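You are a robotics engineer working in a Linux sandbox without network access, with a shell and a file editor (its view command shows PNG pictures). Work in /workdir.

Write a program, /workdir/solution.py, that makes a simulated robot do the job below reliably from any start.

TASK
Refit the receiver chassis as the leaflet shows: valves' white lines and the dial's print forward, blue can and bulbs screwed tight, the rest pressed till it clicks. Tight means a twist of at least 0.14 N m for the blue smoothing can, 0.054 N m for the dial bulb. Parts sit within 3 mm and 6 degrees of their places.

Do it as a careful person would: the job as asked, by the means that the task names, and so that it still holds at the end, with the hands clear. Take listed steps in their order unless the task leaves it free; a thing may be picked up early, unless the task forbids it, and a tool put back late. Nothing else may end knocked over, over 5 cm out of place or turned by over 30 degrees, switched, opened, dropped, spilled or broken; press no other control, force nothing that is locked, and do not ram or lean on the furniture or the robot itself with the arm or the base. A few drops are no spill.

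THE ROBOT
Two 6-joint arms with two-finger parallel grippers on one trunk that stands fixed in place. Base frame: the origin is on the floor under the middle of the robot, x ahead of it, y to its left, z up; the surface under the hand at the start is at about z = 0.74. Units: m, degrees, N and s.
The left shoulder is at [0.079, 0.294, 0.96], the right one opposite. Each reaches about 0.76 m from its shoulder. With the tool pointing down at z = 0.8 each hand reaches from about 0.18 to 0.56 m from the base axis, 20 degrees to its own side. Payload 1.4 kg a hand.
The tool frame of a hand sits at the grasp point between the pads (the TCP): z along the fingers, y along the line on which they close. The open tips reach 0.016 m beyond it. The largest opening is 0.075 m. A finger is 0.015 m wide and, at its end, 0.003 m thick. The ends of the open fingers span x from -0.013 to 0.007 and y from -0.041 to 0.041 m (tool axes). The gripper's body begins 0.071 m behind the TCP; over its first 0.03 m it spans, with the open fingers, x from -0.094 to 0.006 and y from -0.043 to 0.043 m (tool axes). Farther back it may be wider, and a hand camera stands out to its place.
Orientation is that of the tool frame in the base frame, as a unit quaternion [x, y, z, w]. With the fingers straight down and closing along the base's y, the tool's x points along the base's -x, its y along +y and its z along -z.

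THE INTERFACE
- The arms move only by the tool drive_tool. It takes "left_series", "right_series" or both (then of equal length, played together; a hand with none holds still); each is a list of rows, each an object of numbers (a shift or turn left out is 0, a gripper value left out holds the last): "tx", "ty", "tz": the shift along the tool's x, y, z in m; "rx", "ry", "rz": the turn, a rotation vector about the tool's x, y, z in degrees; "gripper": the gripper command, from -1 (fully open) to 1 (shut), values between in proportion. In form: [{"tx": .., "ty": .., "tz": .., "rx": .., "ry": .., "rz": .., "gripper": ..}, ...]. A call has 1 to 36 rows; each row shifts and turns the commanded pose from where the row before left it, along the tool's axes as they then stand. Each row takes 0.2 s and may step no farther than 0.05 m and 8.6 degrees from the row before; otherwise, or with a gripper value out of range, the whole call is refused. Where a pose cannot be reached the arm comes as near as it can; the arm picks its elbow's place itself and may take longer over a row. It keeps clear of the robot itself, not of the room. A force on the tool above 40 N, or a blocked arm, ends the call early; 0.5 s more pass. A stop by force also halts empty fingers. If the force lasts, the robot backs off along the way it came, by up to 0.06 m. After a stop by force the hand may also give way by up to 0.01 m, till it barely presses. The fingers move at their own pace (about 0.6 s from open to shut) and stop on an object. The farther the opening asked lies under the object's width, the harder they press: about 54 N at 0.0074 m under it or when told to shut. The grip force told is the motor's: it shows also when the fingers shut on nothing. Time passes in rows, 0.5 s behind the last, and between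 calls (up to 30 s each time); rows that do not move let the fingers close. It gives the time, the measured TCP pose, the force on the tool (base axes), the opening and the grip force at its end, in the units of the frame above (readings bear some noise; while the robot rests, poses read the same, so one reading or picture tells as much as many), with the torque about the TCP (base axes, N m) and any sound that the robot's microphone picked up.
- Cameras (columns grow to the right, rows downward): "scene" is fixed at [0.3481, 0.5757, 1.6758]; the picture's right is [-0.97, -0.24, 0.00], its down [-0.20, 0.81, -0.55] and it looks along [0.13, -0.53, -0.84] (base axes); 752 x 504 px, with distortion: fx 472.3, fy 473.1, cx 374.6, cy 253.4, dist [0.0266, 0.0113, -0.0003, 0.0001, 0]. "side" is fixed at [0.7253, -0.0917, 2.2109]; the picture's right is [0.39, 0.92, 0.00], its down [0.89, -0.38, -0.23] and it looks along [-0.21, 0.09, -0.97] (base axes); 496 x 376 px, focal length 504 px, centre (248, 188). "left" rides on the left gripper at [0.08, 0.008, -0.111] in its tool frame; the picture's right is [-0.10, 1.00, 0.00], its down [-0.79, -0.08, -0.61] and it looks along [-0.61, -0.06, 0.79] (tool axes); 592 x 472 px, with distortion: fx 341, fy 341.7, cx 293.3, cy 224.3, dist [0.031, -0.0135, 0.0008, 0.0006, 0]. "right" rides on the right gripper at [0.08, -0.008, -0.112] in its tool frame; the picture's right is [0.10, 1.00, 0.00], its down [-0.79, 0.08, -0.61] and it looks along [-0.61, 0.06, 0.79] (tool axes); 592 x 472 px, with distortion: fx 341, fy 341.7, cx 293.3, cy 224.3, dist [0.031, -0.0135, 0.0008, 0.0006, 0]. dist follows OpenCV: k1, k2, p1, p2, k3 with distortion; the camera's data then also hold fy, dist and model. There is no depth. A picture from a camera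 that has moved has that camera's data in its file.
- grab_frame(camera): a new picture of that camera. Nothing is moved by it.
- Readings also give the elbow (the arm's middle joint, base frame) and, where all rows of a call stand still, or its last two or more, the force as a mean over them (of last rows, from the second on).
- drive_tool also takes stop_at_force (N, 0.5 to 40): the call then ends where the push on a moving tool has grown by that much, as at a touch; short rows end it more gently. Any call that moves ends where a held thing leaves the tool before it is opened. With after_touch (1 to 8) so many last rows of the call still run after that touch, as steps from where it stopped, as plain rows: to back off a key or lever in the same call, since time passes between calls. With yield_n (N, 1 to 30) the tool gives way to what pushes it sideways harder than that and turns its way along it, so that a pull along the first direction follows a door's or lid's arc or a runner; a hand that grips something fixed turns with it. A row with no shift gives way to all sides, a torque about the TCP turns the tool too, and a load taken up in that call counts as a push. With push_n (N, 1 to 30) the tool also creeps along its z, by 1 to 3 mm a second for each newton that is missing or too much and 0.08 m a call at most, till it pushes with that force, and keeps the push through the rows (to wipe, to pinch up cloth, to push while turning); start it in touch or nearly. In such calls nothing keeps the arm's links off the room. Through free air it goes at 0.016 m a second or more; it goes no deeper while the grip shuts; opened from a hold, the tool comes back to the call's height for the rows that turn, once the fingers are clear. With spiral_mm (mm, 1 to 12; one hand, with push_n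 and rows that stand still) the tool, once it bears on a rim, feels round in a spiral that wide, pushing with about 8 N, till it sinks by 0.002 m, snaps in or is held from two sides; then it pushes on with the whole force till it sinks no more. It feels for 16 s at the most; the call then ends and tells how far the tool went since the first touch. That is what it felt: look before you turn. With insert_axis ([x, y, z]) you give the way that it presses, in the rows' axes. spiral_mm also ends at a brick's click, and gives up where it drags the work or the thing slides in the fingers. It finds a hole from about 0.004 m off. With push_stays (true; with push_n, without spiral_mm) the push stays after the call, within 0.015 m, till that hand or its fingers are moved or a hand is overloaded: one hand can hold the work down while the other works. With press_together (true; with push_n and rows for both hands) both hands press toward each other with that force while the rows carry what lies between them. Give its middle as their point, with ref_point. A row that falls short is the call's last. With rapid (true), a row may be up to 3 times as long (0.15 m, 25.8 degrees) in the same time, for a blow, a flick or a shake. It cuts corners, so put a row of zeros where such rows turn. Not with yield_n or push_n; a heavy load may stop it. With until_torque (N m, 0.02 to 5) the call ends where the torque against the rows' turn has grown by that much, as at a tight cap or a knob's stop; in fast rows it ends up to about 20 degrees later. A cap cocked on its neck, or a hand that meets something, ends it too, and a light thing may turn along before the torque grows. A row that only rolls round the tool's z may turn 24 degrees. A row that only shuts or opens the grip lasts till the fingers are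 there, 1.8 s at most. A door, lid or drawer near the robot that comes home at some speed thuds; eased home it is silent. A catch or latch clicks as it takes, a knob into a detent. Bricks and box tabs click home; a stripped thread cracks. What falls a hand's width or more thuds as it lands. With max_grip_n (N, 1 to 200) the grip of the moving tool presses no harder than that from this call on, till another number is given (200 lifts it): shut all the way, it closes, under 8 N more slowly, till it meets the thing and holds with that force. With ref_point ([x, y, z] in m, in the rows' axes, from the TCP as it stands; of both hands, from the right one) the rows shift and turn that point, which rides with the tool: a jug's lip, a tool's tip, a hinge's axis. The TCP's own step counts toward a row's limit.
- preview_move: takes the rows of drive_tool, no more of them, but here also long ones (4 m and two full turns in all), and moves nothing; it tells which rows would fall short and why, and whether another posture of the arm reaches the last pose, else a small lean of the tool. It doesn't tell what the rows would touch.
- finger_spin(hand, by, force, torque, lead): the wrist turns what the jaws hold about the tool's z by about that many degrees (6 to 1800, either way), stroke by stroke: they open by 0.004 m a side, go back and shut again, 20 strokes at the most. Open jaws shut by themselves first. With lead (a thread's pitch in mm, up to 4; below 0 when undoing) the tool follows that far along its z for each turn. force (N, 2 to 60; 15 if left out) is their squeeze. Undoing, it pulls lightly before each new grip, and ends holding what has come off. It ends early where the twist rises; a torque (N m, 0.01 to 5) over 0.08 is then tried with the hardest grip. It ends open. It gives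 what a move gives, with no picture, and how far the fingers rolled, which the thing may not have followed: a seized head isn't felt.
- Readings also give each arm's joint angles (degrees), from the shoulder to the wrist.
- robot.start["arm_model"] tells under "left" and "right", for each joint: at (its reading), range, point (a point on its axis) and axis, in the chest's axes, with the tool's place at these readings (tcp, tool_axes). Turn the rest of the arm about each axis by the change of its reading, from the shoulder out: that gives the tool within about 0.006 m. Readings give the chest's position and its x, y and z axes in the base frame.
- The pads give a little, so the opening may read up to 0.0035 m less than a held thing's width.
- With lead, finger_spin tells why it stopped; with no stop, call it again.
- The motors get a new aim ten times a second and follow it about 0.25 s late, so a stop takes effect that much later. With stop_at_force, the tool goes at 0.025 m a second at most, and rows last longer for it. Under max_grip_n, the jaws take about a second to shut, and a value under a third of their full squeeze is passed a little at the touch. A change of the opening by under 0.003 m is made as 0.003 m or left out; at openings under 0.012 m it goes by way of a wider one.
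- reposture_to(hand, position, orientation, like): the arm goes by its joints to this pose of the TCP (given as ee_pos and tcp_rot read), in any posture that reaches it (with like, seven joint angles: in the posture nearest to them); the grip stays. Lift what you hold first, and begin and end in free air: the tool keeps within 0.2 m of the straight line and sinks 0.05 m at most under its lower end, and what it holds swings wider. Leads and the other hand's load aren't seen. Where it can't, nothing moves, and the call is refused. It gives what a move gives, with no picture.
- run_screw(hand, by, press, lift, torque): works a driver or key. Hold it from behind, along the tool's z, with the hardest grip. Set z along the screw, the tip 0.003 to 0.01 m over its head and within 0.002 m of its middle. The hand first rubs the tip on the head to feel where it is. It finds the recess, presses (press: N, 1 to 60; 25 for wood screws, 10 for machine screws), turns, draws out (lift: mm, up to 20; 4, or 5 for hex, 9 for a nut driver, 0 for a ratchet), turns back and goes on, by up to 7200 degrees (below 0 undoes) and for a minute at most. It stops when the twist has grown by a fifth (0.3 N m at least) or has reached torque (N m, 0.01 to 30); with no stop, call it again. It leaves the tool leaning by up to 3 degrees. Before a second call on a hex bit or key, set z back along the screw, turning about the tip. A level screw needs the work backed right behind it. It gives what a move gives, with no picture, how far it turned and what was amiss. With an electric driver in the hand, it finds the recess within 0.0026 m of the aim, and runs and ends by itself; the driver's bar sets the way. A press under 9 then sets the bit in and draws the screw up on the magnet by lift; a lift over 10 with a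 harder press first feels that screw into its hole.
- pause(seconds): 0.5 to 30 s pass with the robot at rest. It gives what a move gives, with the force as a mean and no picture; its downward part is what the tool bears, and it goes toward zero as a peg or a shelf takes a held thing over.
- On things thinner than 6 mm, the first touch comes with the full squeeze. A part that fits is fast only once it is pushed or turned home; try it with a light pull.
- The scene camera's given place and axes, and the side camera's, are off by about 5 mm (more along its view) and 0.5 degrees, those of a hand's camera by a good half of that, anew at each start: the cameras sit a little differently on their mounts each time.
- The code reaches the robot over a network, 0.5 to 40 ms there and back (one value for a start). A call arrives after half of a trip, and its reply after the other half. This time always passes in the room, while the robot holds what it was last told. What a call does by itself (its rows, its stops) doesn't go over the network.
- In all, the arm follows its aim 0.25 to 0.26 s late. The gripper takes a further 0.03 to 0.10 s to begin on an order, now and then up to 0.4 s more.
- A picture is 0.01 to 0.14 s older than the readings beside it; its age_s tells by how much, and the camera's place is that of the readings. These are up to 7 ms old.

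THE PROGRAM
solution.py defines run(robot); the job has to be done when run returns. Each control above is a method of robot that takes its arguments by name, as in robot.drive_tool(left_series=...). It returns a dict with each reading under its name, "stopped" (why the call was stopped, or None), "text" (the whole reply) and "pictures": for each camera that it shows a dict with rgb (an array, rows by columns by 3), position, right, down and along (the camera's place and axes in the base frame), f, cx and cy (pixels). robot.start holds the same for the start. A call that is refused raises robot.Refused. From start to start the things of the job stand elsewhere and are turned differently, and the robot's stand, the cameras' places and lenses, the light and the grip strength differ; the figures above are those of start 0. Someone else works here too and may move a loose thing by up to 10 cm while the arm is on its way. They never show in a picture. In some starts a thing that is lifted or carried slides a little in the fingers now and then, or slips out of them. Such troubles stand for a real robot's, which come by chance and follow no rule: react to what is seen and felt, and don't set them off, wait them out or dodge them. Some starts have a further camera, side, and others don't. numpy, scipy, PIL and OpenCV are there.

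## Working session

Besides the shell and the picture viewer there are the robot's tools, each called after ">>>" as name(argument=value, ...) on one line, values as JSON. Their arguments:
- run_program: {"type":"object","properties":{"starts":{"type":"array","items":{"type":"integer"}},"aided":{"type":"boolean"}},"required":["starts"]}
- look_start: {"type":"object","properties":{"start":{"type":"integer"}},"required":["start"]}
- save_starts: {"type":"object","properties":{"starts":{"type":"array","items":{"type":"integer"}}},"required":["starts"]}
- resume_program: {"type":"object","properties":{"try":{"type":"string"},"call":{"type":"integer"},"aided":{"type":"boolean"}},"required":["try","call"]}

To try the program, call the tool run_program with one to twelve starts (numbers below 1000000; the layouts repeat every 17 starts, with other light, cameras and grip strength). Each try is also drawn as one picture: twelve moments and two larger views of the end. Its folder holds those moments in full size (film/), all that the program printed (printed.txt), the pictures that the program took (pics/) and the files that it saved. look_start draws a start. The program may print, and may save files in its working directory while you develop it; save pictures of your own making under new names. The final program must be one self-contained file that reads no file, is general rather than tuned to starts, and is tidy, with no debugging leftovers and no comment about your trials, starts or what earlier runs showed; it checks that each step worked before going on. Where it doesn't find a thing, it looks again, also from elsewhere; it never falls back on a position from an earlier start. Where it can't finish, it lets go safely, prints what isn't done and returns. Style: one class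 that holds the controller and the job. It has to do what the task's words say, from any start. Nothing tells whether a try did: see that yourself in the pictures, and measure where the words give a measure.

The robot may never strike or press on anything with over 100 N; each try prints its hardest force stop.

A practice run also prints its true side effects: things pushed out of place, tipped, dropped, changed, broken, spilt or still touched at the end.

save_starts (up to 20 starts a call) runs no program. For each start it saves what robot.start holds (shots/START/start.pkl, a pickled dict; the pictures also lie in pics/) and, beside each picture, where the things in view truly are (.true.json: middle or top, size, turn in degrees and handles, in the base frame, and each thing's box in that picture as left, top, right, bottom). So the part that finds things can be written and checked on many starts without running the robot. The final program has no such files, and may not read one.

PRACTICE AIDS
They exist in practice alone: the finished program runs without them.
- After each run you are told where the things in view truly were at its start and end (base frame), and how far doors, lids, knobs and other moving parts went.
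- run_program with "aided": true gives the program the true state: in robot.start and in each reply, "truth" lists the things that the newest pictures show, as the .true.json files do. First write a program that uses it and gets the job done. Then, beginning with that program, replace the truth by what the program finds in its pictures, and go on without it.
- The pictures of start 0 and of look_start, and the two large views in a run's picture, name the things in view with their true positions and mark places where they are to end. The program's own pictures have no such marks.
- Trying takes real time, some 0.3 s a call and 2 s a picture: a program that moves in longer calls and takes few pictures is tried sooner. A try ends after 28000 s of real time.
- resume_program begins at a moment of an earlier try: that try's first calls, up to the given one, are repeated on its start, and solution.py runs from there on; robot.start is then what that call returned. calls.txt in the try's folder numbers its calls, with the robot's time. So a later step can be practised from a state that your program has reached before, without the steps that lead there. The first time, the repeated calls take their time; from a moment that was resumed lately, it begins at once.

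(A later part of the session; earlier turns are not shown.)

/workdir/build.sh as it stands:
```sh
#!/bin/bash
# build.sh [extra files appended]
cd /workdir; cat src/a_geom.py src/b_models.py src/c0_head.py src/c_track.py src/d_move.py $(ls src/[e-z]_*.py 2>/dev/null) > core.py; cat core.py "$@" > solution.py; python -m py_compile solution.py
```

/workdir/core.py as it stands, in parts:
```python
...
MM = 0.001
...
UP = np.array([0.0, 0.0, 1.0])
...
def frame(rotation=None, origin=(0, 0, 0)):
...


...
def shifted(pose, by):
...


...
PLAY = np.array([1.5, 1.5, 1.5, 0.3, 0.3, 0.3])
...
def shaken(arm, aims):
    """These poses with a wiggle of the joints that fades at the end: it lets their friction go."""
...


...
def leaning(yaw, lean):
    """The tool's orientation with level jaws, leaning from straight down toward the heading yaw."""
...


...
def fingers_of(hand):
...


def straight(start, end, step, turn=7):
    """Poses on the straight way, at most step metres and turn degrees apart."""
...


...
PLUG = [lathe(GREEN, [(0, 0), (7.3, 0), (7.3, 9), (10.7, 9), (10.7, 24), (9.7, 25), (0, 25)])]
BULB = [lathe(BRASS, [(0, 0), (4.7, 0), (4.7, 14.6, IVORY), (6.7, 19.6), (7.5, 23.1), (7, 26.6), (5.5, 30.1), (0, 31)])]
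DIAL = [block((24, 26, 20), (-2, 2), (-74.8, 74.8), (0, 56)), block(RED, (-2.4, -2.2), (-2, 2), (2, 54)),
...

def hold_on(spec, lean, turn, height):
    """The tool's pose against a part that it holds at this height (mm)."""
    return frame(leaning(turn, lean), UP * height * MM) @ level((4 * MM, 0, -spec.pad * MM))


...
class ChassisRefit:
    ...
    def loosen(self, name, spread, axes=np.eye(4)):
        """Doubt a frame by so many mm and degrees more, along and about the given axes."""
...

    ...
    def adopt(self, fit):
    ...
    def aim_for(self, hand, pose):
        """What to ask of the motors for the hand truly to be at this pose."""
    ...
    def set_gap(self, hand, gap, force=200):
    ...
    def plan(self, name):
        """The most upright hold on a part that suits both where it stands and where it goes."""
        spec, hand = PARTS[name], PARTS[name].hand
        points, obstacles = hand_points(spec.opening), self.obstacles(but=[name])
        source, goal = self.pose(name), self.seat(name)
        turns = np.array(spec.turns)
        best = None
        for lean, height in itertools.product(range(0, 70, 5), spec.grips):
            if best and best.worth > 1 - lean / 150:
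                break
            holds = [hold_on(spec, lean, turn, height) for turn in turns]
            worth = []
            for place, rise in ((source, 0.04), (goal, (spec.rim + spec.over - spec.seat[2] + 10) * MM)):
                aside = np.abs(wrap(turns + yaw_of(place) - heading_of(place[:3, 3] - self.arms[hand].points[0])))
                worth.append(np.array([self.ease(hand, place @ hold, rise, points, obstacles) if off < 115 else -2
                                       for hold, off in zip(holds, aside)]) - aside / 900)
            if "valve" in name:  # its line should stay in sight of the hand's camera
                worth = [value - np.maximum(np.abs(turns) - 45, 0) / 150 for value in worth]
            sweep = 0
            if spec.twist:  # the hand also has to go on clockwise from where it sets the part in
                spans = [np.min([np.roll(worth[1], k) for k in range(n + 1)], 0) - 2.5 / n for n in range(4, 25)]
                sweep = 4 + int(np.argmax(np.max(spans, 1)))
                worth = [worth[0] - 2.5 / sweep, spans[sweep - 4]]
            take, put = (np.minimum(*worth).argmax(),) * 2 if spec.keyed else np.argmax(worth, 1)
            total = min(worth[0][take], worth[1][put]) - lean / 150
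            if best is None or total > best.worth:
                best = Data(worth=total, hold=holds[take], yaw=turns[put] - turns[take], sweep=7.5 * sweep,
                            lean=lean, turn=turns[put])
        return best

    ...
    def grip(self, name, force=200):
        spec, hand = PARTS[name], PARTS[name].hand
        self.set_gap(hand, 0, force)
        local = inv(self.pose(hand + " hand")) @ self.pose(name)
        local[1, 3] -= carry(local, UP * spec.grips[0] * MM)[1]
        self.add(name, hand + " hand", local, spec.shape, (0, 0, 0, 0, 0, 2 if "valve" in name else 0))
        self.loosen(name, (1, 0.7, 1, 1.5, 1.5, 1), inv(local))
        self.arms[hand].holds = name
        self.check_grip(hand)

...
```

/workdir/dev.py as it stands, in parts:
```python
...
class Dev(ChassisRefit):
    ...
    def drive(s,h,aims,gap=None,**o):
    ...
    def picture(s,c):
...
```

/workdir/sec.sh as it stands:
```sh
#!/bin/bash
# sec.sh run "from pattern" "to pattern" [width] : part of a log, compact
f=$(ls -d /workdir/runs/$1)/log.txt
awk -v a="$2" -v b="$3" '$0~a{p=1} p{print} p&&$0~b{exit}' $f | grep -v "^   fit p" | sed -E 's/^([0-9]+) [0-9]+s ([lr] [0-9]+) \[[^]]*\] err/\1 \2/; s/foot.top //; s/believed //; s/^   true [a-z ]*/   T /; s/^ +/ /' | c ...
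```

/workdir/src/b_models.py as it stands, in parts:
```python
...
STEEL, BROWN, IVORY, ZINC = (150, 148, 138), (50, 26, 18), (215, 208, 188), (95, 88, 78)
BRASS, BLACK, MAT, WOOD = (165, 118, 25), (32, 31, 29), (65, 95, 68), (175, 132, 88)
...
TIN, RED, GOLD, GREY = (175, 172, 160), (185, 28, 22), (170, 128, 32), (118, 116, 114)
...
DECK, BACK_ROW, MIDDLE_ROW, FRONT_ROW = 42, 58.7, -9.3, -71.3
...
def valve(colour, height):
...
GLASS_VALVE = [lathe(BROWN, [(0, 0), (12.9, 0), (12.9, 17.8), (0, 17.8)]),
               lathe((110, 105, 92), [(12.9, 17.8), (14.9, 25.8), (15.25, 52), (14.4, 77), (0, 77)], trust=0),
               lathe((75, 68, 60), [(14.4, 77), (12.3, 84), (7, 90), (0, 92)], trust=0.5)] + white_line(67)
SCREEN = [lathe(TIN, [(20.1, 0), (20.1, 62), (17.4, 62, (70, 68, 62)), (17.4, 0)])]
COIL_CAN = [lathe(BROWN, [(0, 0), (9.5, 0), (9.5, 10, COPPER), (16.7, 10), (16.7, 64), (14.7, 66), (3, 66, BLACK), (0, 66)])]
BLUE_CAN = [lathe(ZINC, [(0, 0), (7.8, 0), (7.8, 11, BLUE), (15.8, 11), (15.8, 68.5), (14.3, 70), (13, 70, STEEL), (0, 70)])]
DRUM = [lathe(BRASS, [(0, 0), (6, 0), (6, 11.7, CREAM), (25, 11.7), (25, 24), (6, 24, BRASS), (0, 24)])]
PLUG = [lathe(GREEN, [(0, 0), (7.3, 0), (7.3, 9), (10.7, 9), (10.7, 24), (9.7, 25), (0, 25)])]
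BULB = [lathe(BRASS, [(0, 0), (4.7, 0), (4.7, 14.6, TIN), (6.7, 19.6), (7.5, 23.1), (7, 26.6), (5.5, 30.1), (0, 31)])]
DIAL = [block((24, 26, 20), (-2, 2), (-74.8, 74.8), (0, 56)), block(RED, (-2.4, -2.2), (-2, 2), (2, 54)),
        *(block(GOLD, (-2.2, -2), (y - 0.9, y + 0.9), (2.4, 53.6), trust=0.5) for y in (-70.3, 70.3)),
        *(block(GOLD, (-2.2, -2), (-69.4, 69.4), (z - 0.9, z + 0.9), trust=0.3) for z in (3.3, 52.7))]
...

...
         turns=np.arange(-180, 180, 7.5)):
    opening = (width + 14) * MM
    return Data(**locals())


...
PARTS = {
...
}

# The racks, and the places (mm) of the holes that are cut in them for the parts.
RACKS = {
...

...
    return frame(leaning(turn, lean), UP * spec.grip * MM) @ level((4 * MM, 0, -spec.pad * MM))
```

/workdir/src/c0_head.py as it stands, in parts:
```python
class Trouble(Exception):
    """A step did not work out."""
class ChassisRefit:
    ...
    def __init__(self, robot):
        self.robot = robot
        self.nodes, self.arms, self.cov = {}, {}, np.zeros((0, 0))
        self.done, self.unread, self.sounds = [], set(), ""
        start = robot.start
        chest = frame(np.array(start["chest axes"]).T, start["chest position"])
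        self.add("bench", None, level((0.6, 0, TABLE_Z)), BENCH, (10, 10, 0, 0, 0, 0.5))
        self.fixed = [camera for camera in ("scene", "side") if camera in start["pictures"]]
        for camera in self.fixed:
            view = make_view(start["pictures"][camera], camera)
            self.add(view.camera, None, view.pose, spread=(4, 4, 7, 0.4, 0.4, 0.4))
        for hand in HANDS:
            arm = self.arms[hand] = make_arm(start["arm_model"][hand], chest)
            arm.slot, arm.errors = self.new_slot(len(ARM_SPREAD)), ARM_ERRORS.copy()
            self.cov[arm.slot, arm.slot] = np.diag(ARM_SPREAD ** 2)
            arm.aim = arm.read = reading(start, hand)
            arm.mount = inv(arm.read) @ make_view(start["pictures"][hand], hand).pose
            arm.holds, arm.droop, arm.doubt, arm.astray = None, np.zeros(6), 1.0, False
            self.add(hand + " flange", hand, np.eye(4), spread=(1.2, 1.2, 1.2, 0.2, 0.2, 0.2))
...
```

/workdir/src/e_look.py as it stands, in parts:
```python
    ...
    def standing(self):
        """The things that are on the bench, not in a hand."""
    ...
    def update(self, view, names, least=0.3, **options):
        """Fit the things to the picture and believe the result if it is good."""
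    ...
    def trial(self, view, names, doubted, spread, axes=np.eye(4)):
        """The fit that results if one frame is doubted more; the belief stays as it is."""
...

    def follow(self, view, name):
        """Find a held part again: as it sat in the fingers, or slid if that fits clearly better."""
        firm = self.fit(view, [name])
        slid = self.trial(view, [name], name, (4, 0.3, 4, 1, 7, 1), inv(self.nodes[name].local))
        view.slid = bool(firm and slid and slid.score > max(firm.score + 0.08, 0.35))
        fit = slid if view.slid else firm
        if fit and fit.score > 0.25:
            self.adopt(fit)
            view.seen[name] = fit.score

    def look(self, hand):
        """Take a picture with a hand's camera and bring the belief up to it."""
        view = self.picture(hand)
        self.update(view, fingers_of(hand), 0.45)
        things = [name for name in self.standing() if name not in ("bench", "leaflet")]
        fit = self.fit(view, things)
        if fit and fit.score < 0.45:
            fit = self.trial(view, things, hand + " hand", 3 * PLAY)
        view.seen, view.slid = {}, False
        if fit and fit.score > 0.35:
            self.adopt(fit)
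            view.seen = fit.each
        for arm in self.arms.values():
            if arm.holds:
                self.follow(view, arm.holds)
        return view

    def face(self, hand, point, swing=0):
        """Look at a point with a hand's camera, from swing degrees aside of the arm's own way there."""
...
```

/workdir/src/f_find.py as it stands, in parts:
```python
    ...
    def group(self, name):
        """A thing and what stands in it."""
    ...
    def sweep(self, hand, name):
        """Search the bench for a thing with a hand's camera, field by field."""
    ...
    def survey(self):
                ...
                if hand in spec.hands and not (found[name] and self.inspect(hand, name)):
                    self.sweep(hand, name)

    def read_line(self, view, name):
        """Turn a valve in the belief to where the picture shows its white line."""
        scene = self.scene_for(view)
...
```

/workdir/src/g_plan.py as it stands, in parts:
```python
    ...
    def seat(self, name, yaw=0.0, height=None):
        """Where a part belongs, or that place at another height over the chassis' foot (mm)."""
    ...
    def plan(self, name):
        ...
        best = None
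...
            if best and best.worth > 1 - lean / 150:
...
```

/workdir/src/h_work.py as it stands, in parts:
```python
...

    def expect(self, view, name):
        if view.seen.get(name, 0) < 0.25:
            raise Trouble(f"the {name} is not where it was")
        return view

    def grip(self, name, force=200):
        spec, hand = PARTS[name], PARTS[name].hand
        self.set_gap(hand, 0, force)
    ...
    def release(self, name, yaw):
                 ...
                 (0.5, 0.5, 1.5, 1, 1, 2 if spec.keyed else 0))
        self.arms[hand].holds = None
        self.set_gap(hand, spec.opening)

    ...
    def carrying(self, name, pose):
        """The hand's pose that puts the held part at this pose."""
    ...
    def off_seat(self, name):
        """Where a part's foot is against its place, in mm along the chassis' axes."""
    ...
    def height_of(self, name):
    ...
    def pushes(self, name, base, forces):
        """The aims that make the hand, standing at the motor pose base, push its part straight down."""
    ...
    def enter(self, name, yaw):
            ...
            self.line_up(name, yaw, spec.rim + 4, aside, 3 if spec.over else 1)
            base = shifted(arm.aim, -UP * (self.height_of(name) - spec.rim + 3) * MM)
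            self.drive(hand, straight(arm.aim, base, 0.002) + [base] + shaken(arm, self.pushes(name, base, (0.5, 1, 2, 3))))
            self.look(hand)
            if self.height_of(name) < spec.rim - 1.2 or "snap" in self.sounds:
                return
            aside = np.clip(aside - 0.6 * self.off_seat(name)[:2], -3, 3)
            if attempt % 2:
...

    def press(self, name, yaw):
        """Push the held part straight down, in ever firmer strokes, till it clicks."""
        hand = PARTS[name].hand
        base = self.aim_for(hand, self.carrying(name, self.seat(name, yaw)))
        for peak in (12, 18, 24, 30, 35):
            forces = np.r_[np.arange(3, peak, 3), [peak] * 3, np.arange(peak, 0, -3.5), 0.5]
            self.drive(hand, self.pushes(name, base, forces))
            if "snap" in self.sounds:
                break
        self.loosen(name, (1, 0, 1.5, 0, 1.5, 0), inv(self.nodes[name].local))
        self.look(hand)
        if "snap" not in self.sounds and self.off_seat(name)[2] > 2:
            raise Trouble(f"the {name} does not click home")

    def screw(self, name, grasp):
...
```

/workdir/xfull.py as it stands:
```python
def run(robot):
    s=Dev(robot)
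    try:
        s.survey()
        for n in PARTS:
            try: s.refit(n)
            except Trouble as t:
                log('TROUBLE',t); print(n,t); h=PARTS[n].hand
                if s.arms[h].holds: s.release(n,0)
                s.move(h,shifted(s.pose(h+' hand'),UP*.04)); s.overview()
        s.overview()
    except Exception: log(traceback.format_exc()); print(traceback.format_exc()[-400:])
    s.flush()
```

View /workdir/v/m1.png

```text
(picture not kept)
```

```bash
cd /workdir && python - <<'EOF'
import re
def sub(f,a,b):
    s=open(f).read(); assert s.count(a)==1,(f,a,s.count(a)); open(f,'w').write(s.replace(a,b))
f='src/b_models.py'
sub(f,'(4.7, 14.6, IVORY)','(4.7, 14.6, TIN)')
s=open(f).read()
a=s.index('def part('); b=s.index('# The racks, and')
s=s[:a]+'''def part(shape, hand, seat, rest, rim, width, grip, pad=4, over=0, keyed=False, clicks=True, twist=0.0,
         turns=np.arange(-180, 180, 7.5)):
    opening = (width + 14) * MM
    return Data(**locals())


# The leaflet's steps, in their order. seat: where the part's foot ends on the chassis; rest and
# rim: the heights at which it stands loosely and at which it enters; width and grip: across the
# jaws, and the height to hold it at; pad: how far beyond the TCP it is held; over: how far it
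# slides down a valve before it enters; twist: the torque that counts as tight.
PARTS = {
    "gold valve": part(valve(GOLD, 82), "left", (BACK_ROW, -2, 42.3), 50.5, 54, 30.5, 44, keyed=True),
    "red valve": part(valve(RED, 82), "left", (BACK_ROW, 128, 42.3), 50.5, 54, 30.5, 44, keyed=True),
    "first screen": part(SCREEN, "left", (BACK_ROW, 128, 42), 44, 54, 40, 46, over=72),
    "second screen": part(SCREEN, "left", (BACK_ROW, -2, 42), 44, 54, 40, 46, over=72),
    "first coil can": part(COIL_CAN, "right", (BACK_ROW, 63, 42.5), 44, 52, 33.5, 52),
    "second coil can": part(COIL_CAN, "right", (BACK_ROW, -67.1, 42.5), 44, 52, 33.5, 52),
    "black valve": part(valve(BLACK, 86), "left", (MIDDLE_ROW, -66, 42.3), 50.5, 54, 30.5, 46, keyed=True),
    "glass valve": part(GLASS_VALVE, "left", (MIDDLE_ROW, -2, 42.3), 50.5, 54, 30.5, 50, keyed=True),
    "grey valve": part(valve(GREY, 74), "left", (MIDDLE_ROW, 62, 42.3), 50.5, 54, 30.5, 40, keyed=True),
    "blue can": part(BLUE_CAN, "right", (MIDDLE_ROW, -130, 42.7), 48, 53, 31.6, 56, twist=0.14),
    "tuning drum": part(DRUM, "left", (MIDDLE_ROW, 128, 71), 72, 82, 50, 20, pad=9),
    "voltage plug": part(PLUG, "right", (FRONT_ROW, -142, 42), 44, 51, 21.4, 20, pad=12),
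    "first bulb": part(BULB, "right", (FRONT_ROW, 102, 56), 59.5, 66.5, 15, 23, pad=10, twist=0.054),
    "second bulb": part(BULB, "right", (FRONT_ROW, -102, 56), 59.5, 66.5, 15, 23, pad=10, twist=0.054),
    "dial glass": part(DIAL, "right", (-73.3, 0, 42), 42, 66, 4, 44, keyed=True, clicks=False, turns=(-90, 90)),
}

'''+s[b:]
open(f,'w').write(s)
f='src/g_plan.py'
sub(f,'for lean, height in itertools.product(range(0, 70, 5), spec.grips):','for lean in range(0, 70, 5):')
sub(f,'hold_on(spec, lean, turn, height)','hold_on(spec, lean, turn)')
f='src/b_models.py'
sub(f,'''def hold_on(spec, lean, turn, height):
    """The tool's pose against a part that it holds at this height (mm)."""
    return frame(leaning(turn, lean), UP * height * MM)''','''def hold_on(spec, lean, turn):
    """The tool's pose against a part that it holds."""
    return frame(leaning(turn, lean), UP * spec.grip * MM)''')
sub('src/h_work.py','spec.grips[0]','spec.grip')
sub('x1.py','grips[0]','grip')
EOF
cat runs/020_start8/log.txt | grep -v "^   fit p" | cut -c1-190 | head -70; cat x2.py
```

```text
67 144s l 10 [682.9 132.1 842.3] err z842.3 [14.2 -5.6 25.0 -1.1 -4.3 -0.3] F [-2 0 4] [0.02 0.00 -0.03] gap 29.1 55.2  
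LOAD 3 0.63 foot moved vs model [1.1 0.3 2.2 0.1 -0.4 0.1] read-base [-2.1 -0.7 -3.7 0.3 0.4 0.0]
   true red valve [686 135 832] foot/top [0.79, 0.873] yaw -2.0 tilt 2 | believed [680.2 133.5 830.1] yaw -1.6 tilt 0.4 
69 147s l 10 [687.4 130.9 853.8] err z853.8 [-1.9 -1.0 -0.4 0.1 0.5 -0.1] F [1 -0 0] [-0.03 -0.01 0.04] gap 29.1 54.4  
LOAD -1 0.65 foot moved vs model [0.1 -0.2 0.4 0.2 -0.2 0.0] read-base [2.5 -1.6 7.6 -0.2 -1.1 -0.1]
   true red valve [690 133 841] foot/top [0.799, 0.883] yaw -2.0 tilt 4 | believed [685.0 132.5 841.3] yaw -1.7 tilt 1.2 
71 151s l 10 [684.0 131.3 845.2] err z845.2 [-0.4 -2.0 0.5 0.1 0.0 0.0] F [-1 1 0] [0.01 -0.01 -0.01] gap 29.1 55.3  
LOAD 0 0.64 foot moved vs model [0.7 0.7 0.6 0.1 -0.2 0.1] read-base [-1.1 -1.4 -1.0 0.1 0.0 -0.0]
   true red valve [687 134 833] foot/top [0.791, 0.874] yaw -2.0 tilt 1 | believed [681.2 132.8 832.8] yaw -1.6 tilt 0.1 
73 154s l 10 [684.1 131.9 844.1] err z844.1 [4.7 -2.9 8.7 -0.3 -1.4 0.2] F [0 0 2] [0.06 0.00 0.03] gap 29.1 54.7  
LOAD 1 0.63 foot moved vs model [0.6 0.1 1.1 0.1 -0.3 0.1] read-base [-1.1 -0.8 -2.3 0.2 0.1 0.2]
   true red valve [687 134 832] foot/top [0.791, 0.873] yaw -2.0 tilt 1 | believed [681.3 133.4 831.5] yaw -1.4 tilt 0.1 
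75 158s l 10 [684.3 132.0 843.1] err z843.1 [10.2 -4.2 16.8 -0.7 -2.6 0.0] F [-3 1 1] [0.03 -0.05 -0.01] gap 29.1 55.1  
LOAD 2 0.63 foot moved vs model [0.8 -0.1 1.6 0.1 -0.3 0.0] read-base [-0.9 -0.6 -2.9 0.3 0.6 0.1]
   true red valve [687 134 832] foot/top [0.791, 0.873] yaw -2.0 tilt 1 | believed [681.4 133.6 830.9] yaw -1.5 tilt 0.6 
77 161s l 10 [683.7 131.6 842.4] err z842.4 [15.0 -6.1 25.1 -1.2 -4.5 -0.0] F [0 0 3] [0.03 0.01 0.06] gap 29.1 55.0  
LOAD 3 0.64 foot moved vs model [0.9 0.5 1.8 0.1 -0.4 0.1] read-base [-1.2 -1.1 -3.4 0.1 0.2 0.1]
   true red valve [687 134 832] foot/top [0.79, 0.873] yaw -2.0 tilt 1 | believed [681.1 133.1 830.4] yaw -1.5 tilt 0.2 
79 164s l 10 [683.3 131.5 841.1] err z841.1 [25.9 -9.4 41.2 -2.0 -7.6 -0.1] F [2 -1 4] [-0.02 0.02 0.00] gap 29.1 55.2  
LOAD 5 0.64 foot moved vs model [1.4 0.3 2.7 0.0 -0.5 0.1] read-base [-1.5 -1.1 -5.1 0.3 0.4 0.2]
   true red valve [687 134 831] foot/top [0.789, 0.872] yaw -2.0 tilt 1 | believed [680.7 133.1 828.7] yaw -1.4 tilt 0.4 
81 168s l 10 [682.7 131.9 837.2] err z837.2 [43.4 -14.0 62.0 -2.9 -12.2 -0.4] F [-0 -0 6] [-0.02 -0.12 -0.01] gap 29.1 54.9  
LOAD 8 0.63 foot moved vs model [2.2 0.1 4.3 -0.1 -0.7 0.1] read-base [-2.3 -1.0 -8.9 0.6 0.6 0.0]
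   true red valve [687 134 829] foot/top [0.787, 0.87] yaw -2.0 tilt 1 | believed [679.9 133.2 824.9] yaw -1.6 tilt 0.6 
83 171s l 10 [681.3 132.5 833.8] err z833.8 [68.0 -20.4 89.0 -4.7 -18.0 -0.3] F [3 -1 11] [0.03 -0.07 0.06] gap 29.1 54.7  
LOAD 12 0.62 foot moved vs model [3.7 -0.8 6.7 -0.2 -1.2 0.1] read-base [-3.6 -0.1 -12.2 0.7 1.0 0.3]
   true red valve [687 134 828] foot/top [0.786, 0.869] yaw -2.0 tilt 1 | believed [678.5 134.2 821.7] yaw -1.3 tilt 1.1 
85 175s l 10 [681.3 133.0 831.8] err z831.8 [88.8 -25.6 107.7 -6.0 -22.2 -0.6] F [3 -1 12] [-0.01 -0.11 0.01] gap 29.1 54.9  
LOAD 15 0.62 foot moved vs model [4.2 -1.4 8.2 -0.2 -1.4 0.0] read-base [-3.6 0.6 -14.3 0.7 1.7 0.2]
   true red valve [687 134 827] foot/top [0.786, 0.869] yaw -2.0 tilt 1 | believed [678.5 134.8 819.6] yaw -1.4 tilt 1.7 
87 178s l 10 [682.8 132.8 836.1] err z836.1 [43.5 -13.1 61.0 -3.1 -12.3 -0.2] F [3 -1 6] [0.00 -0.08 0.04] gap 29.1 55.2  
LOAD 8 0.61 foot moved vs model [1.9 -0.7 4.1 0.0 -0.7 0.0] read-base [-2.2 0.1 -10.1 0.4 0.5 0.2]
   true red valve [687 134 827] foot/top [0.786, 0.869] yaw -2.0 tilt 1 | believed [680.1 134.3 823.7] yaw -1.4 tilt 0.5 
89 182s l 10 [683.9 132.2 838.8] err z838.8 [15.2 -5.5 21.5 -1.1 -4.3 -0.1] F [-2 1 2] [-0.02 -0.08 0.02] gap 29.1 54.7  
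LOAD 3 0.62 foot moved vs model [1.0 -0.0 1.8 0.1 -0.4 0.1] read-base [-1.2 -0.5 -7.3 0.2 0.5 0.0]
   true red valve [687 134 828] foot/top [0.786, 0.869] yaw -2.0 tilt 1 | believed [681.1 133.7 826.5] yaw -1.6 tilt 0.5 
91 186s l 10 [684.4 132.4 841.2] err z841.2 [-0.0 -0.9 -3.5 0.0 0.3 -0.0] F [3 -1 -1] [0.00 0.02 0.01] gap 29.1 55.2  
LOAD 0 0.63 foot moved vs model [0.2 -0.1 -0.0 0.1 -0.2 0.1] read-base [-0.5 -0.3 -4.8 0.1 0.3 0.0]
   true red valve [687 135 828] foot/top [0.787, 0.87] yaw -2.0 tilt 1 | believed [681.8 133.8 829.0] yaw -1.6 tilt 0.3 
def run(robot):
    s=Dev(robot,'018_start8',66); n='red valve'; h='left'; a=s.arms[h]
    base=s.aim_for(h,s.carrying(n,s.seat(n,0,50))); f0=3
    for f in (3,-1,0,1,2,3,5,8,12,15,8,3,0):
        s.drive(h,shaken(a,s.pushes(n,base,np.linspace(f0,f,4)))); f0=f
        v=s.picture(h); s.update(v,fingers_of(h),.45); s.add(h+' hand',h+' flange',np.eye(4),PALM,PLAY)
        ft=s.trial(v,s.standing(),h+' hand',(1,1,3,2,2,.5),s.nodes[n].local)
        H=s.pose(h+' hand',ft.change); H0=s.pose(h+' hand'); L=s.nodes[n].local
        log('LOAD',f,'%.2f'%ft.score,'foot moved vs model',diff(H@L,H0@L),'read-base',diff(a.read,base)); s.true(n)
```

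```bash
cd /workdir && cat > ed.py <<'EOF'
def sub(f,a,b):
    f='/workdir/'+f; s=open(f).read(); assert s.count(a)==1,(f,a,s.count(a)); open(f,'w').write(s.replace(a,b))
def method(f,name,new):
    """replace a whole def (method or function) by new text"""
    import re
    f='/workdir/'+f; s=open(f).read()
    m=re.search(r'^( *)def '+name+r'\(',s,re.M); assert m,name
    ind=m.group(1); rest=s[m.end():]
    e=re.search(r'\n\n+(?= {0,%d}[^ \n])'%len(ind),rest)
    end=m.end()+(e.start() if e else len(rest.rstrip('\n')))
    open(f,'w').write(s[:m.start()]+new.strip('\n')+s[end:])
EOF
python - <<'EOF'
from ed import *
f='src/e_look.py'
method(f,'follow','''
    def follow(self, view, name):
        """Find a held part again: as it sat in the fingers, or slid if that fits clearly better."""
        self.loosen(name, (0.2, 0, 0.2, 0, 0.7, 0), self.pivot(name))
        firm = self.fit(view, [name])
        slid = None if name == self.entered else self.trial(view, [name], name, (3, 0.3, 4, 1, 7, 1), self.pivot(name))
        view.slid = bool(firm and slid and slid.score > max(firm.score + 0.1, 0.35))
        fit = slid if view.slid else firm
        if fit and fit.score > 0.25:
            self.adopt(fit)
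            view.seen[name] = fit.score

    def pivot(self, name):
        """The hand's axes at the spot where the pads hold a part, against that part."""
        return frame(self.nodes[name].local[:3, :3].T, UP * PARTS[name].grip * MM)
''')
method(f,'look','''
    def look(self, hand):
        """Take a picture with a hand's camera and bring the belief up to it."""
        view = self.picture(hand)
        self.update(view, fingers_of(hand), 0.45)
        things = [name for name in self.standing() if name not in ("bench", "leaflet")]
        fit = self.fit(view, things)
        if fit and fit.score < 0.45:
            fit = self.trial(view, things, hand + " hand", 3 * PLAY)
        view.seen, view.slid = {}, False
        if fit and fit.score > 0.35:
            self.adopt(fit)
            view.seen = {name: score for name, score in fit.each.items() if fit.counts[name] > 8}
        for arm in self.arms.values():
            if arm.holds:
                self.follow(view, arm.holds)
        return view
''')
sub('src/c0_head.py','self.done, self.unread, self.sounds = [], set(), ""','self.done, self.unread, self.sounds, self.entered = [], set(), "", None')
f='src/h_work.py'
method(f,'expect','''
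    def expect(self, view, name):
        """Insist that the picture shows a thing, or its rack if the thing itself is hidden."""
        if view.seen.get(name, view.seen.get(self.nodes[name].parent, 0)) < 0.2:
            raise Trouble(f"the {name} is not where it was")
        return view
''')
sub(f,'''            base = shifted(arm.aim, -UP * (self.height_of(name) - spec.rim + 3) * MM)
            self.drive(hand, straight(arm.aim, base, 0.002) + [base] + shaken(arm, self.pushes(name, base, (0.5, 1, 2, 3))))
            self.look(hand)
            if self.height_of(name) < spec.rim - 1.2 or "snap" in self.sounds:
                return
''','''            base = shifted(arm.aim, -UP * (self.height_of(name) - max(spec.rest, spec.rim - 9)) * MM)
            self.drive(hand, straight(arm.aim, base, 0.002) + [base] + shaken(arm, self.pushes(name, base, (0.5, 1, 2))))
            self.touched(name)
            if self.height_of(name) < spec.rim - 1.5 or "snap" in self.sounds:
                return
            self.entered = None
''')
sub(f,'''    def press(self, name, yaw):''','''    def touched(self, name):
        """Look at a held part that bears on the chassis, which may have shifted it in the fingers."""
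        self.entered = name
        self.loosen(name, (0.5, 0, 1, 0, 2.5, 0), self.pivot(name))
        self.expect(self.look(PARTS[name].hand), "chassis")

    def press(self, name, yaw):''')
method(f,'press','''
    def press(self, name, yaw):
        """Push the held part straight down, in ever firmer strokes, till it clicks."""
        spec, hand = PARTS[name], PARTS[name].hand
        base = self.aim_for(hand, self.carrying(name, self.seat(name, yaw)))
        for peak in (12, 18, 24, 30, 35) if spec.clicks else (12,):
            forces = np.r_[np.arange(3, peak, 3), [peak] * 3, np.arange(peak, 0, -3.5), 0.5]
            self.drive(hand, self.pushes(name, base, forces))
            if "snap" in self.sounds:
                break
        self.touched(name)
        if "snap" not in self.sounds and (spec.clicks or self.off_seat(name)[2] > 2.5):
            raise Trouble(f"the {name} does not click home")
''')
sub(f,'''        self.arms[hand].holds = None
        self.set_gap(hand, spec.opening)''','''        self.arms[hand].holds = self.entered = None
        self.set_gap(hand, spec.opening)''')
f='src/f_find.py'
sub(f,'''                    self.sweep(hand, name)
''','''                    self.sweep(hand, name)
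        screens = ["first screen", "second screen"]
        self.nodes.update(zip(screens, sorted((self.nodes[name] for name in screens), key=lambda node: node.local[0, 3])))
''')
EOF
grep -n "dial" runs/018_start2/log.txt | tail -12 | cut -c1-200; ./sec.sh 018_start2 "=== press dial" "LEFT" 170; ./sec.sh 018_start8 "=== press dial" "LEFT" 170; ./build.sh dev.py x1.py xfull.py
```

```text
1030:   true dial glass [462 -6 838] foot/top [0.81, 0.866] yaw 2.0 tilt 0 | believed [463.8 -6.4 837.6] yaw 2.6 tilt 0.2 
1033:   fit p453 dial glass 0.70 n=90 
1034:   fit p453 dial glass 0.70 n=90 
1036:   true dial glass [463 -7 820] foot/top [0.792, 0.849] yaw 3.0 tilt 0 | believed [464.4 -7.3 819.8] yaw 2.7 tilt 0.6 
1037:=== press dial glass (call 453)
1044:   fit p459 dial glass 0.68 n=85 
1045:   fit p459 dial glass 0.67 n=85 
1047:   true dial glass [463 -6 810] foot/top [0.782, 0.838] yaw 3.0 tilt 0 | believed [464.6 -6.5 809.6] yaw 2.7 tilt 0.3 
1051:      p462r dial glass 0.81 in hand [4.6 1.1 35.0]
1052:LEFT dial glass 
1053:SEAT dial glass [0.1 0.0 -0.3 0.0 0.3 -0.0]
1054:   true dial glass [463 -6 810] foot/top [0.782, 0.838] yaw 3.0 tilt 0 | believed [464.7 -6.1 809.7] yaw 2.7 tilt 0.3 
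=== press dial glass (call 453)
454 r 11 z828.9 [-3.6 2.1 1.7 0.1 -0.1 0.2] F [-6 -3 -1] [0.03 -0.01 0.03] gap 3.5 55.0  
455 r 15 z828.9 [-3.2 1.8 1.7 0.3 0.1 0.2] F [-8 -5 -0] [0.00 -0.05 -0.02] gap 3.5 54.8  
456 r 18 z828.6 [-2.3 0.7 1.4 0.0 0.2 0.1] F [-6 -4 -1] [-0.02 -0.03 0.02] gap 3.5 55.0  
457 r 22 z828.9 [-2.3 1.7 1.7 0.4 0.2 0.1] F [5 4 -2] [-0.05 0.03 -0.03] gap 3.5 54.9  
458 r 25 z828.6 [-2.6 2.3 1.4 0.5 0.3 0.2] F [-2 -1 1] [0.02 -0.03 -0.05] gap 3.5 55.3  
 p459r off [0.1 -0.2] h 41.6 tilt 0.3 ch 0.63 held 0.68 
 T [463 -6 810] [0.782, 0.838] yaw 3.0 tilt 0 | [464.6 -6.5 809.6] yaw 2.7 tilt 0.3 
460 r 1 z828.7 [-2.5 2.2 1.5 0.5 0.3 0.2] F [0 0 -0] [0.01 -0.02 0.00] gap 18.5 0.0  
461 r 9 z861.9 [-2.3 3.0 3.1 0.2 -0.0 0.4] F [6 4 0] [-0.02 0.02 0.02] gap 18.5 0.1  
 p462r dial glass 0.81 in hand [4.6 1.1 35.0]
LEFT dial glass 
=== press dial glass (call 465)
466 r 11 z832.4 [0.2 -3.3 0.0 -0.1 -0.0 0.1] F [-8 -3 -1] [0.06 -0.08 0.01] gap 3.4 54.9  
467 r 15 z832.2 [0.7 -3.4 -0.2 -0.1 0.2 0.0] F [-2 -2 -0] [0.03 0.01 -0.02] gap 3.4 54.7  
468 r 18 z832.0 [0.2 -2.7 -0.4 -0.3 0.3 -0.1] F [-8 -4 -1] [0.01 -0.04 -0.06] gap 3.4 55.5  
469 r 22 z833.7 [1.0 -2.9 1.3 -0.2 0.4 -0.0] F [7 4 -1] [-0.02 0.02 0.03] gap 3.4 55.0  
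470 r 25 z831.9 [-0.9 -1.2 -0.5 0.1 0.2 0.0] F [-6 -3 -1] [-0.02 -0.04 0.04] gap 3.4 54.9  
 p471r off [-0.4 -0.1] h 42.0 tilt 0.1 ch 0.58 held 0.78 
 T [551 9 810] [0.782, 0.838] yaw -2.0 tilt 0 | [544.0 8.6 810.0] yaw -1.5 tilt 0.1 
472 r 1 z832.4 [-0.5 -2.9 0.0 0.0 0.2 0.0] F [-1 -1 0] [0.03 -0.05 0.01] gap 18.5 0.0  
473 r 9 z871.4 [1.4 -3.2 5.6 -0.0 -0.3 -0.1] F [-2 -1 -1] [-0.01 -0.01 0.02] gap 18.5 0.1  
 p474r dial glass 0.83 in hand [21.8 1.2 31.9]
LEFT dial glass 
```

```bash
cd /workdir && sed -i 's/if spec.clicks else (12,):/if spec.clicks else (12, 26):/' src/h_work.py && ./build.sh dev.py x1.py xfull.py
```

```text
(no output)
```

>>> run_program(starts=[0,1,3,4], aided=true)

```text
start 0: the program ran to its end; ended at 1058 s after 506 calls; force stops 0; side effects: none; picture: runs/021_start0/film.png
truly, at the start (base frame, m): receiver chassis middle [0.605, -0.013, 0.784], turned -91.0 degrees; black dial glass middle [0.596, -0.407, 0.774], turned -157.0 degrees; red valve middle [0.475, 0.218, 0.787], turned -72.0 degrees; gold valve middle [0.411, 0.226, 0.787], turned -132.0 degrees; grey valve middle [0.483, 0.284, 0.783], turned -87.0 degrees; glass valve middle [0.547, 0.276, 0.792], turned -112.0 degrees; black valve middle [0.538, 0.21, 0.789], turned -57.0 degrees; cream tuning drum middle [0.42, 0.292, 0.758], turned -97.0 degrees; copper coil can middle [0.632, -0.223, 0.779], turned -87.0 degrees; silver valve screen middle [0.423, 0.385, 0.771], turned -58.0 degrees; copper coil can middle [0.636, -0.289, 0.779], turned -87.0 degrees; silver valve screen middle [0.669, 0.343, 0.771], turned -74.0 degrees; blue smoothing can middle [0.572, -0.293, 0.781], turned -87.0 degrees; green voltage plug middle [0.568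, -0.227, 0.758], turned -87.0 degrees; dial bulb middle [0.505, -0.231, 0.761], turned -87.0 degrees; dial bulb middle [0.508, -0.297, 0.761], turned -87.0 degrees
truly, at the end (base frame, m): receiver chassis middle [0.604, -0.013, 0.784], turned -91.0 degrees; black dial glass middle [0.62, -0.388, 0.774], turned -156.0 degrees; red valve middle [0.674, 0.113, 0.823], turned -91.0 degrees; gold valve middle [0.672, -0.016, 0.823], turned -91.0 degrees; grey valve middle [0.605, 0.049, 0.819], turned -91.0 degrees; glass valve middle [0.604, -0.015, 0.828], turned -91.0 degrees; black valve middle [0.603, -0.079, 0.825], turned -91.0 degrees; cream tuning drum middle [0.607, 0.114, 0.823], turned -114.0 degrees; copper coil can middle [0.741, 0.112, 0.757], turned 175.0 degrees; silver valve screen middle [0.675, 0.113, 0.813], turned -89.0 degrees; copper coil can middle [0.671, -0.082, 0.816], turned -50.0 degrees; silver valve screen middle [0.672, -0.017, 0.814], turned -88.0 degrees; blue smoothing can middle [0.602, -0.143, 0.818], turned -18.0 degrees; green voltage plug middle [0.54, -0.154, 0.796], turned -84.0 degrees; dial bulb middle [0.544, 0.09, 0.813], turned -26.0 degrees; dial bulb middle [0.506, -0.297, 0.761], turned -87.0 degrees
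second screen the chassis is not where it was
first coil can the chassis is not where it was
second bulb the second bulb is not where it was
dial glass the dial glass is not where it was

start 1: the program ran to its end; ended at 1177 s after 565 calls; force stops 0; side effects: none; picture: runs/021_start1/film.png
truly, at the start (base frame, m): receiver chassis middle [0.557, -0.007, 0.784], turned -89.0 degrees; black dial glass middle [0.464, -0.386, 0.774], turned 177.0 degrees; red valve middle [0.506, 0.225, 0.787], turned -75.0 degrees; gold valve middle [0.443, 0.236, 0.787], turned -135.0 degrees; grey valve middle [0.517, 0.29, 0.783], turned -90.0 degrees; glass valve middle [0.58, 0.279, 0.792], turned -115.0 degrees; black valve middle [0.569, 0.214, 0.789], turned -60.0 degrees; cream tuning drum middle [0.454, 0.301, 0.758], turned -100.0 degrees; copper coil can middle [0.619, -0.232, 0.779], turned -94.0 degrees; silver valve screen middle [0.448, 0.388, 0.771], turned -89.0 degrees; copper coil can middle [0.615, -0.298, 0.779], turned -94.0 degrees; silver valve screen middle [0.665, 0.339, 0.771], turned -96.0 degrees; blue smoothing can middle [0.551, -0.294, 0.781], turned -94.0 degrees; green voltage plug middle [0.555, -0.228, 0.758], turned -94.0 degrees; dial bulb middle [0.492, -0.224, 0.761], turned -94.0 degrees; dial bulb middle [0.487, -0.29, 0.761], turned -94.0 degrees
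truly, at the end (base frame, m): receiver chassis middle [0.557, -0.007, 0.784], turned -89.0 degrees; black dial glass middle [0.493, -0.008, 0.81], turned -89.0 degrees; red valve middle [0.623, 0.122, 0.823], turned -89.0 degrees; gold valve middle [0.625, -0.008, 0.824], turned -91.0 degrees; grey valve middle [0.556, 0.055, 0.819], turned -89.0 degrees; glass valve middle [0.557, -0.009, 0.828], turned -89.0 degrees; black valve middle [0.558, -0.073, 0.825], turned -89.0 degrees; cream tuning drum middle [0.555, 0.121, 0.823], turned -7.0 degrees; copper coil can middle [0.683, 0.153, 0.757], turned -175.0 degrees; silver valve screen middle [0.623, 0.122, 0.813], turned -119.0 degrees; copper coil can middle [0.626, -0.073, 0.816], turned -75.0 degrees; silver valve screen middle [0.625, -0.008, 0.814], turned -105.0 degrees; blue smoothing can middle [0.559, -0.137, 0.818], turned -17.0 degrees; green voltage plug middle [0.453, -0.154, 0.751], turned -89.0 degrees; dial bulb middle [0.493, 0.094, 0.812], turned 45.0 degrees; dial bulb middle [0.485, -0.29, 0.761], turned -93.0 degrees
second screen the second screen does not click home
first coil can the chassis is not where it was
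voltage plug the chassis is not where it was
second bulb the second bulb is not where it was

start 3: the program ran to its end; ended at 1089 s after 524 calls; force stops 0; side effects: none; picture: runs/021_start3/film.png
truly, at the start (base frame, m): receiver chassis middle [0.606, -0.011, 0.784], turned -93.0 degrees; black dial glass middle [0.502, -0.393, 0.774], turned -169.0 degrees; red valve middle [0.507, 0.234, 0.787], turned -70.0 degrees; gold valve middle [0.443, 0.24, 0.787], turned -130.0 degrees; grey valve middle [0.513, 0.3, 0.783], turned -85.0 degrees; glass valve middle [0.577, 0.294, 0.792], turned -110.0 degrees; black valve middle [0.571, 0.228, 0.789], turned -55.0 degrees; cream tuning drum middle [0.449, 0.305, 0.758], turned -95.0 degrees; copper coil can middle [0.58, -0.236, 0.779], turned -90.0 degrees; silver valve screen middle [0.518, 0.414, 0.771], turned -98.0 degrees; copper coil can middle [0.58, -0.302, 0.779], turned -90.0 degrees; silver valve screen middle [0.626, 0.411, 0.771], turned -108.0 degrees; blue smoothing can middle [0.516, -0.302, 0.781], turned -90.0 degrees; green voltage plug middle [0.516, -0.236, 0.758], turned -90.0 degrees; dial bulb middle [0.452, -0.236, 0.761], turned -90.0 degrees; dial bulb middle [0.452, -0.302, 0.761], turned -90.0 degrees
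truly, at the end (base frame, m): receiver chassis middle [0.606, -0.011, 0.784], turned -93.0 degrees; black dial glass middle [0.541, -0.008, 0.81], turned -93.0 degrees; red valve middle [0.679, 0.114, 0.823], turned -93.0 degrees; gold valve middle [0.673, -0.016, 0.823], turned -92.0 degrees; grey valve middle [0.608, 0.051, 0.819], turned -92.0 degrees; glass valve middle [0.606, -0.013, 0.828], turned -92.0 degrees; black valve middle [0.602, -0.077, 0.825], turned -92.0 degrees; cream tuning drum middle [0.611, 0.117, 0.823], turned -116.0 degrees; copper coil can middle [0.676, 0.049, 0.816], turned -47.0 degrees; silver valve screen middle [0.679, 0.114, 0.813], turned -130.0 degrees; copper coil can middle [0.67, -0.081, 0.816], turned -67.0 degrees; silver valve screen middle [0.673, -0.016, 0.813], turned -135.0 degrees; blue smoothing can middle [0.6, -0.141, 0.818], turned -19.0 degrees; green voltage plug middle [0.537, -0.15, 0.796], turned -169.0 degrees; dial bulb middle [0.532, 0.095, 0.789], turned -25.0 degrees; dial bulb middle [0.45, -0.301, 0.761], turned -90.0 degrees
first bulb the first bulb is not in the fingers
second bulb the second bulb is not where it was

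start 4: the program ran to its end; ended at 1159 s after 549 calls; force stops 0; side effects: none; picture: runs/021_start4/film.png
truly, at the start (base frame, m): receiver chassis middle [0.532, 0.009, 0.784], turned -89.0 degrees; black dial glass middle [0.522, -0.401, 0.774], turned -149.0 degrees; red valve middle [0.518, 0.227, 0.787], turned -67.0 degrees; gold valve middle [0.454, 0.228, 0.787], turned -127.0 degrees; grey valve middle [0.52, 0.292, 0.783], turned -82.0 degrees; glass valve middle [0.584, 0.291, 0.792], turned -107.0 degrees; black valve middle [0.582, 0.225, 0.789], turned -52.0 degrees; cream tuning drum middle [0.457, 0.294, 0.758], turned -92.0 degrees; copper coil can middle [0.594, -0.228, 0.779], turned -102.0 degrees; silver valve screen middle [0.495, 0.378, 0.771], turned -117.0 degrees; copper coil can middle [0.58, -0.293, 0.779], turned -102.0 degrees; silver valve screen middle [0.698, 0.261, 0.771], turned -55.0 degrees; blue smoothing can middle [0.518, -0.28, 0.781], turned -102.0 degrees; green voltage plug middle [0.531, -0.215, 0.758], turned -102.0 degrees; dial bulb middle [0.468, -0.202, 0.761], turned -102.0 degrees; dial bulb middle [0.455, -0.267, 0.761], turned -102.0 degrees
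truly, at the end (base frame, m): receiver chassis middle [0.532, 0.009, 0.784], turned -89.0 degrees; black dial glass middle [0.468, 0.008, 0.81], turned -89.0 degrees; red valve middle [0.599, 0.138, 0.823], turned -90.0 degrees; gold valve middle [0.6, 0.008, 0.823], turned -89.0 degrees; grey valve middle [0.531, 0.071, 0.819], turned -89.0 degrees; glass valve middle [0.532, 0.007, 0.828], turned -89.0 degrees; black valve middle [0.533, -0.057, 0.825], turned -89.0 degrees; cream tuning drum middle [0.531, 0.137, 0.823], turned 150.0 degrees; copper coil can middle [0.599, 0.073, 0.816], turned -96.0 degrees; silver valve screen middle [0.599, 0.138, 0.813], turned -137.0 degrees; copper coil can middle [0.601, -0.057, 0.816], turned -82.0 degrees; silver valve screen middle [0.6, 0.008, 0.813], turned -47.0 degrees; blue smoothing can middle [0.533, -0.121, 0.818], turned -9.0 degrees; green voltage plug middle [0.472, -0.133, 0.796], turned -164.0 degrees; dial bulb middle [0.467, -0.202, 0.761], turned -102.0 degrees; dial bulb middle [0.471, -0.093, 0.812], turned 30.0 degrees
first bulb the first bulb is not where it was
```

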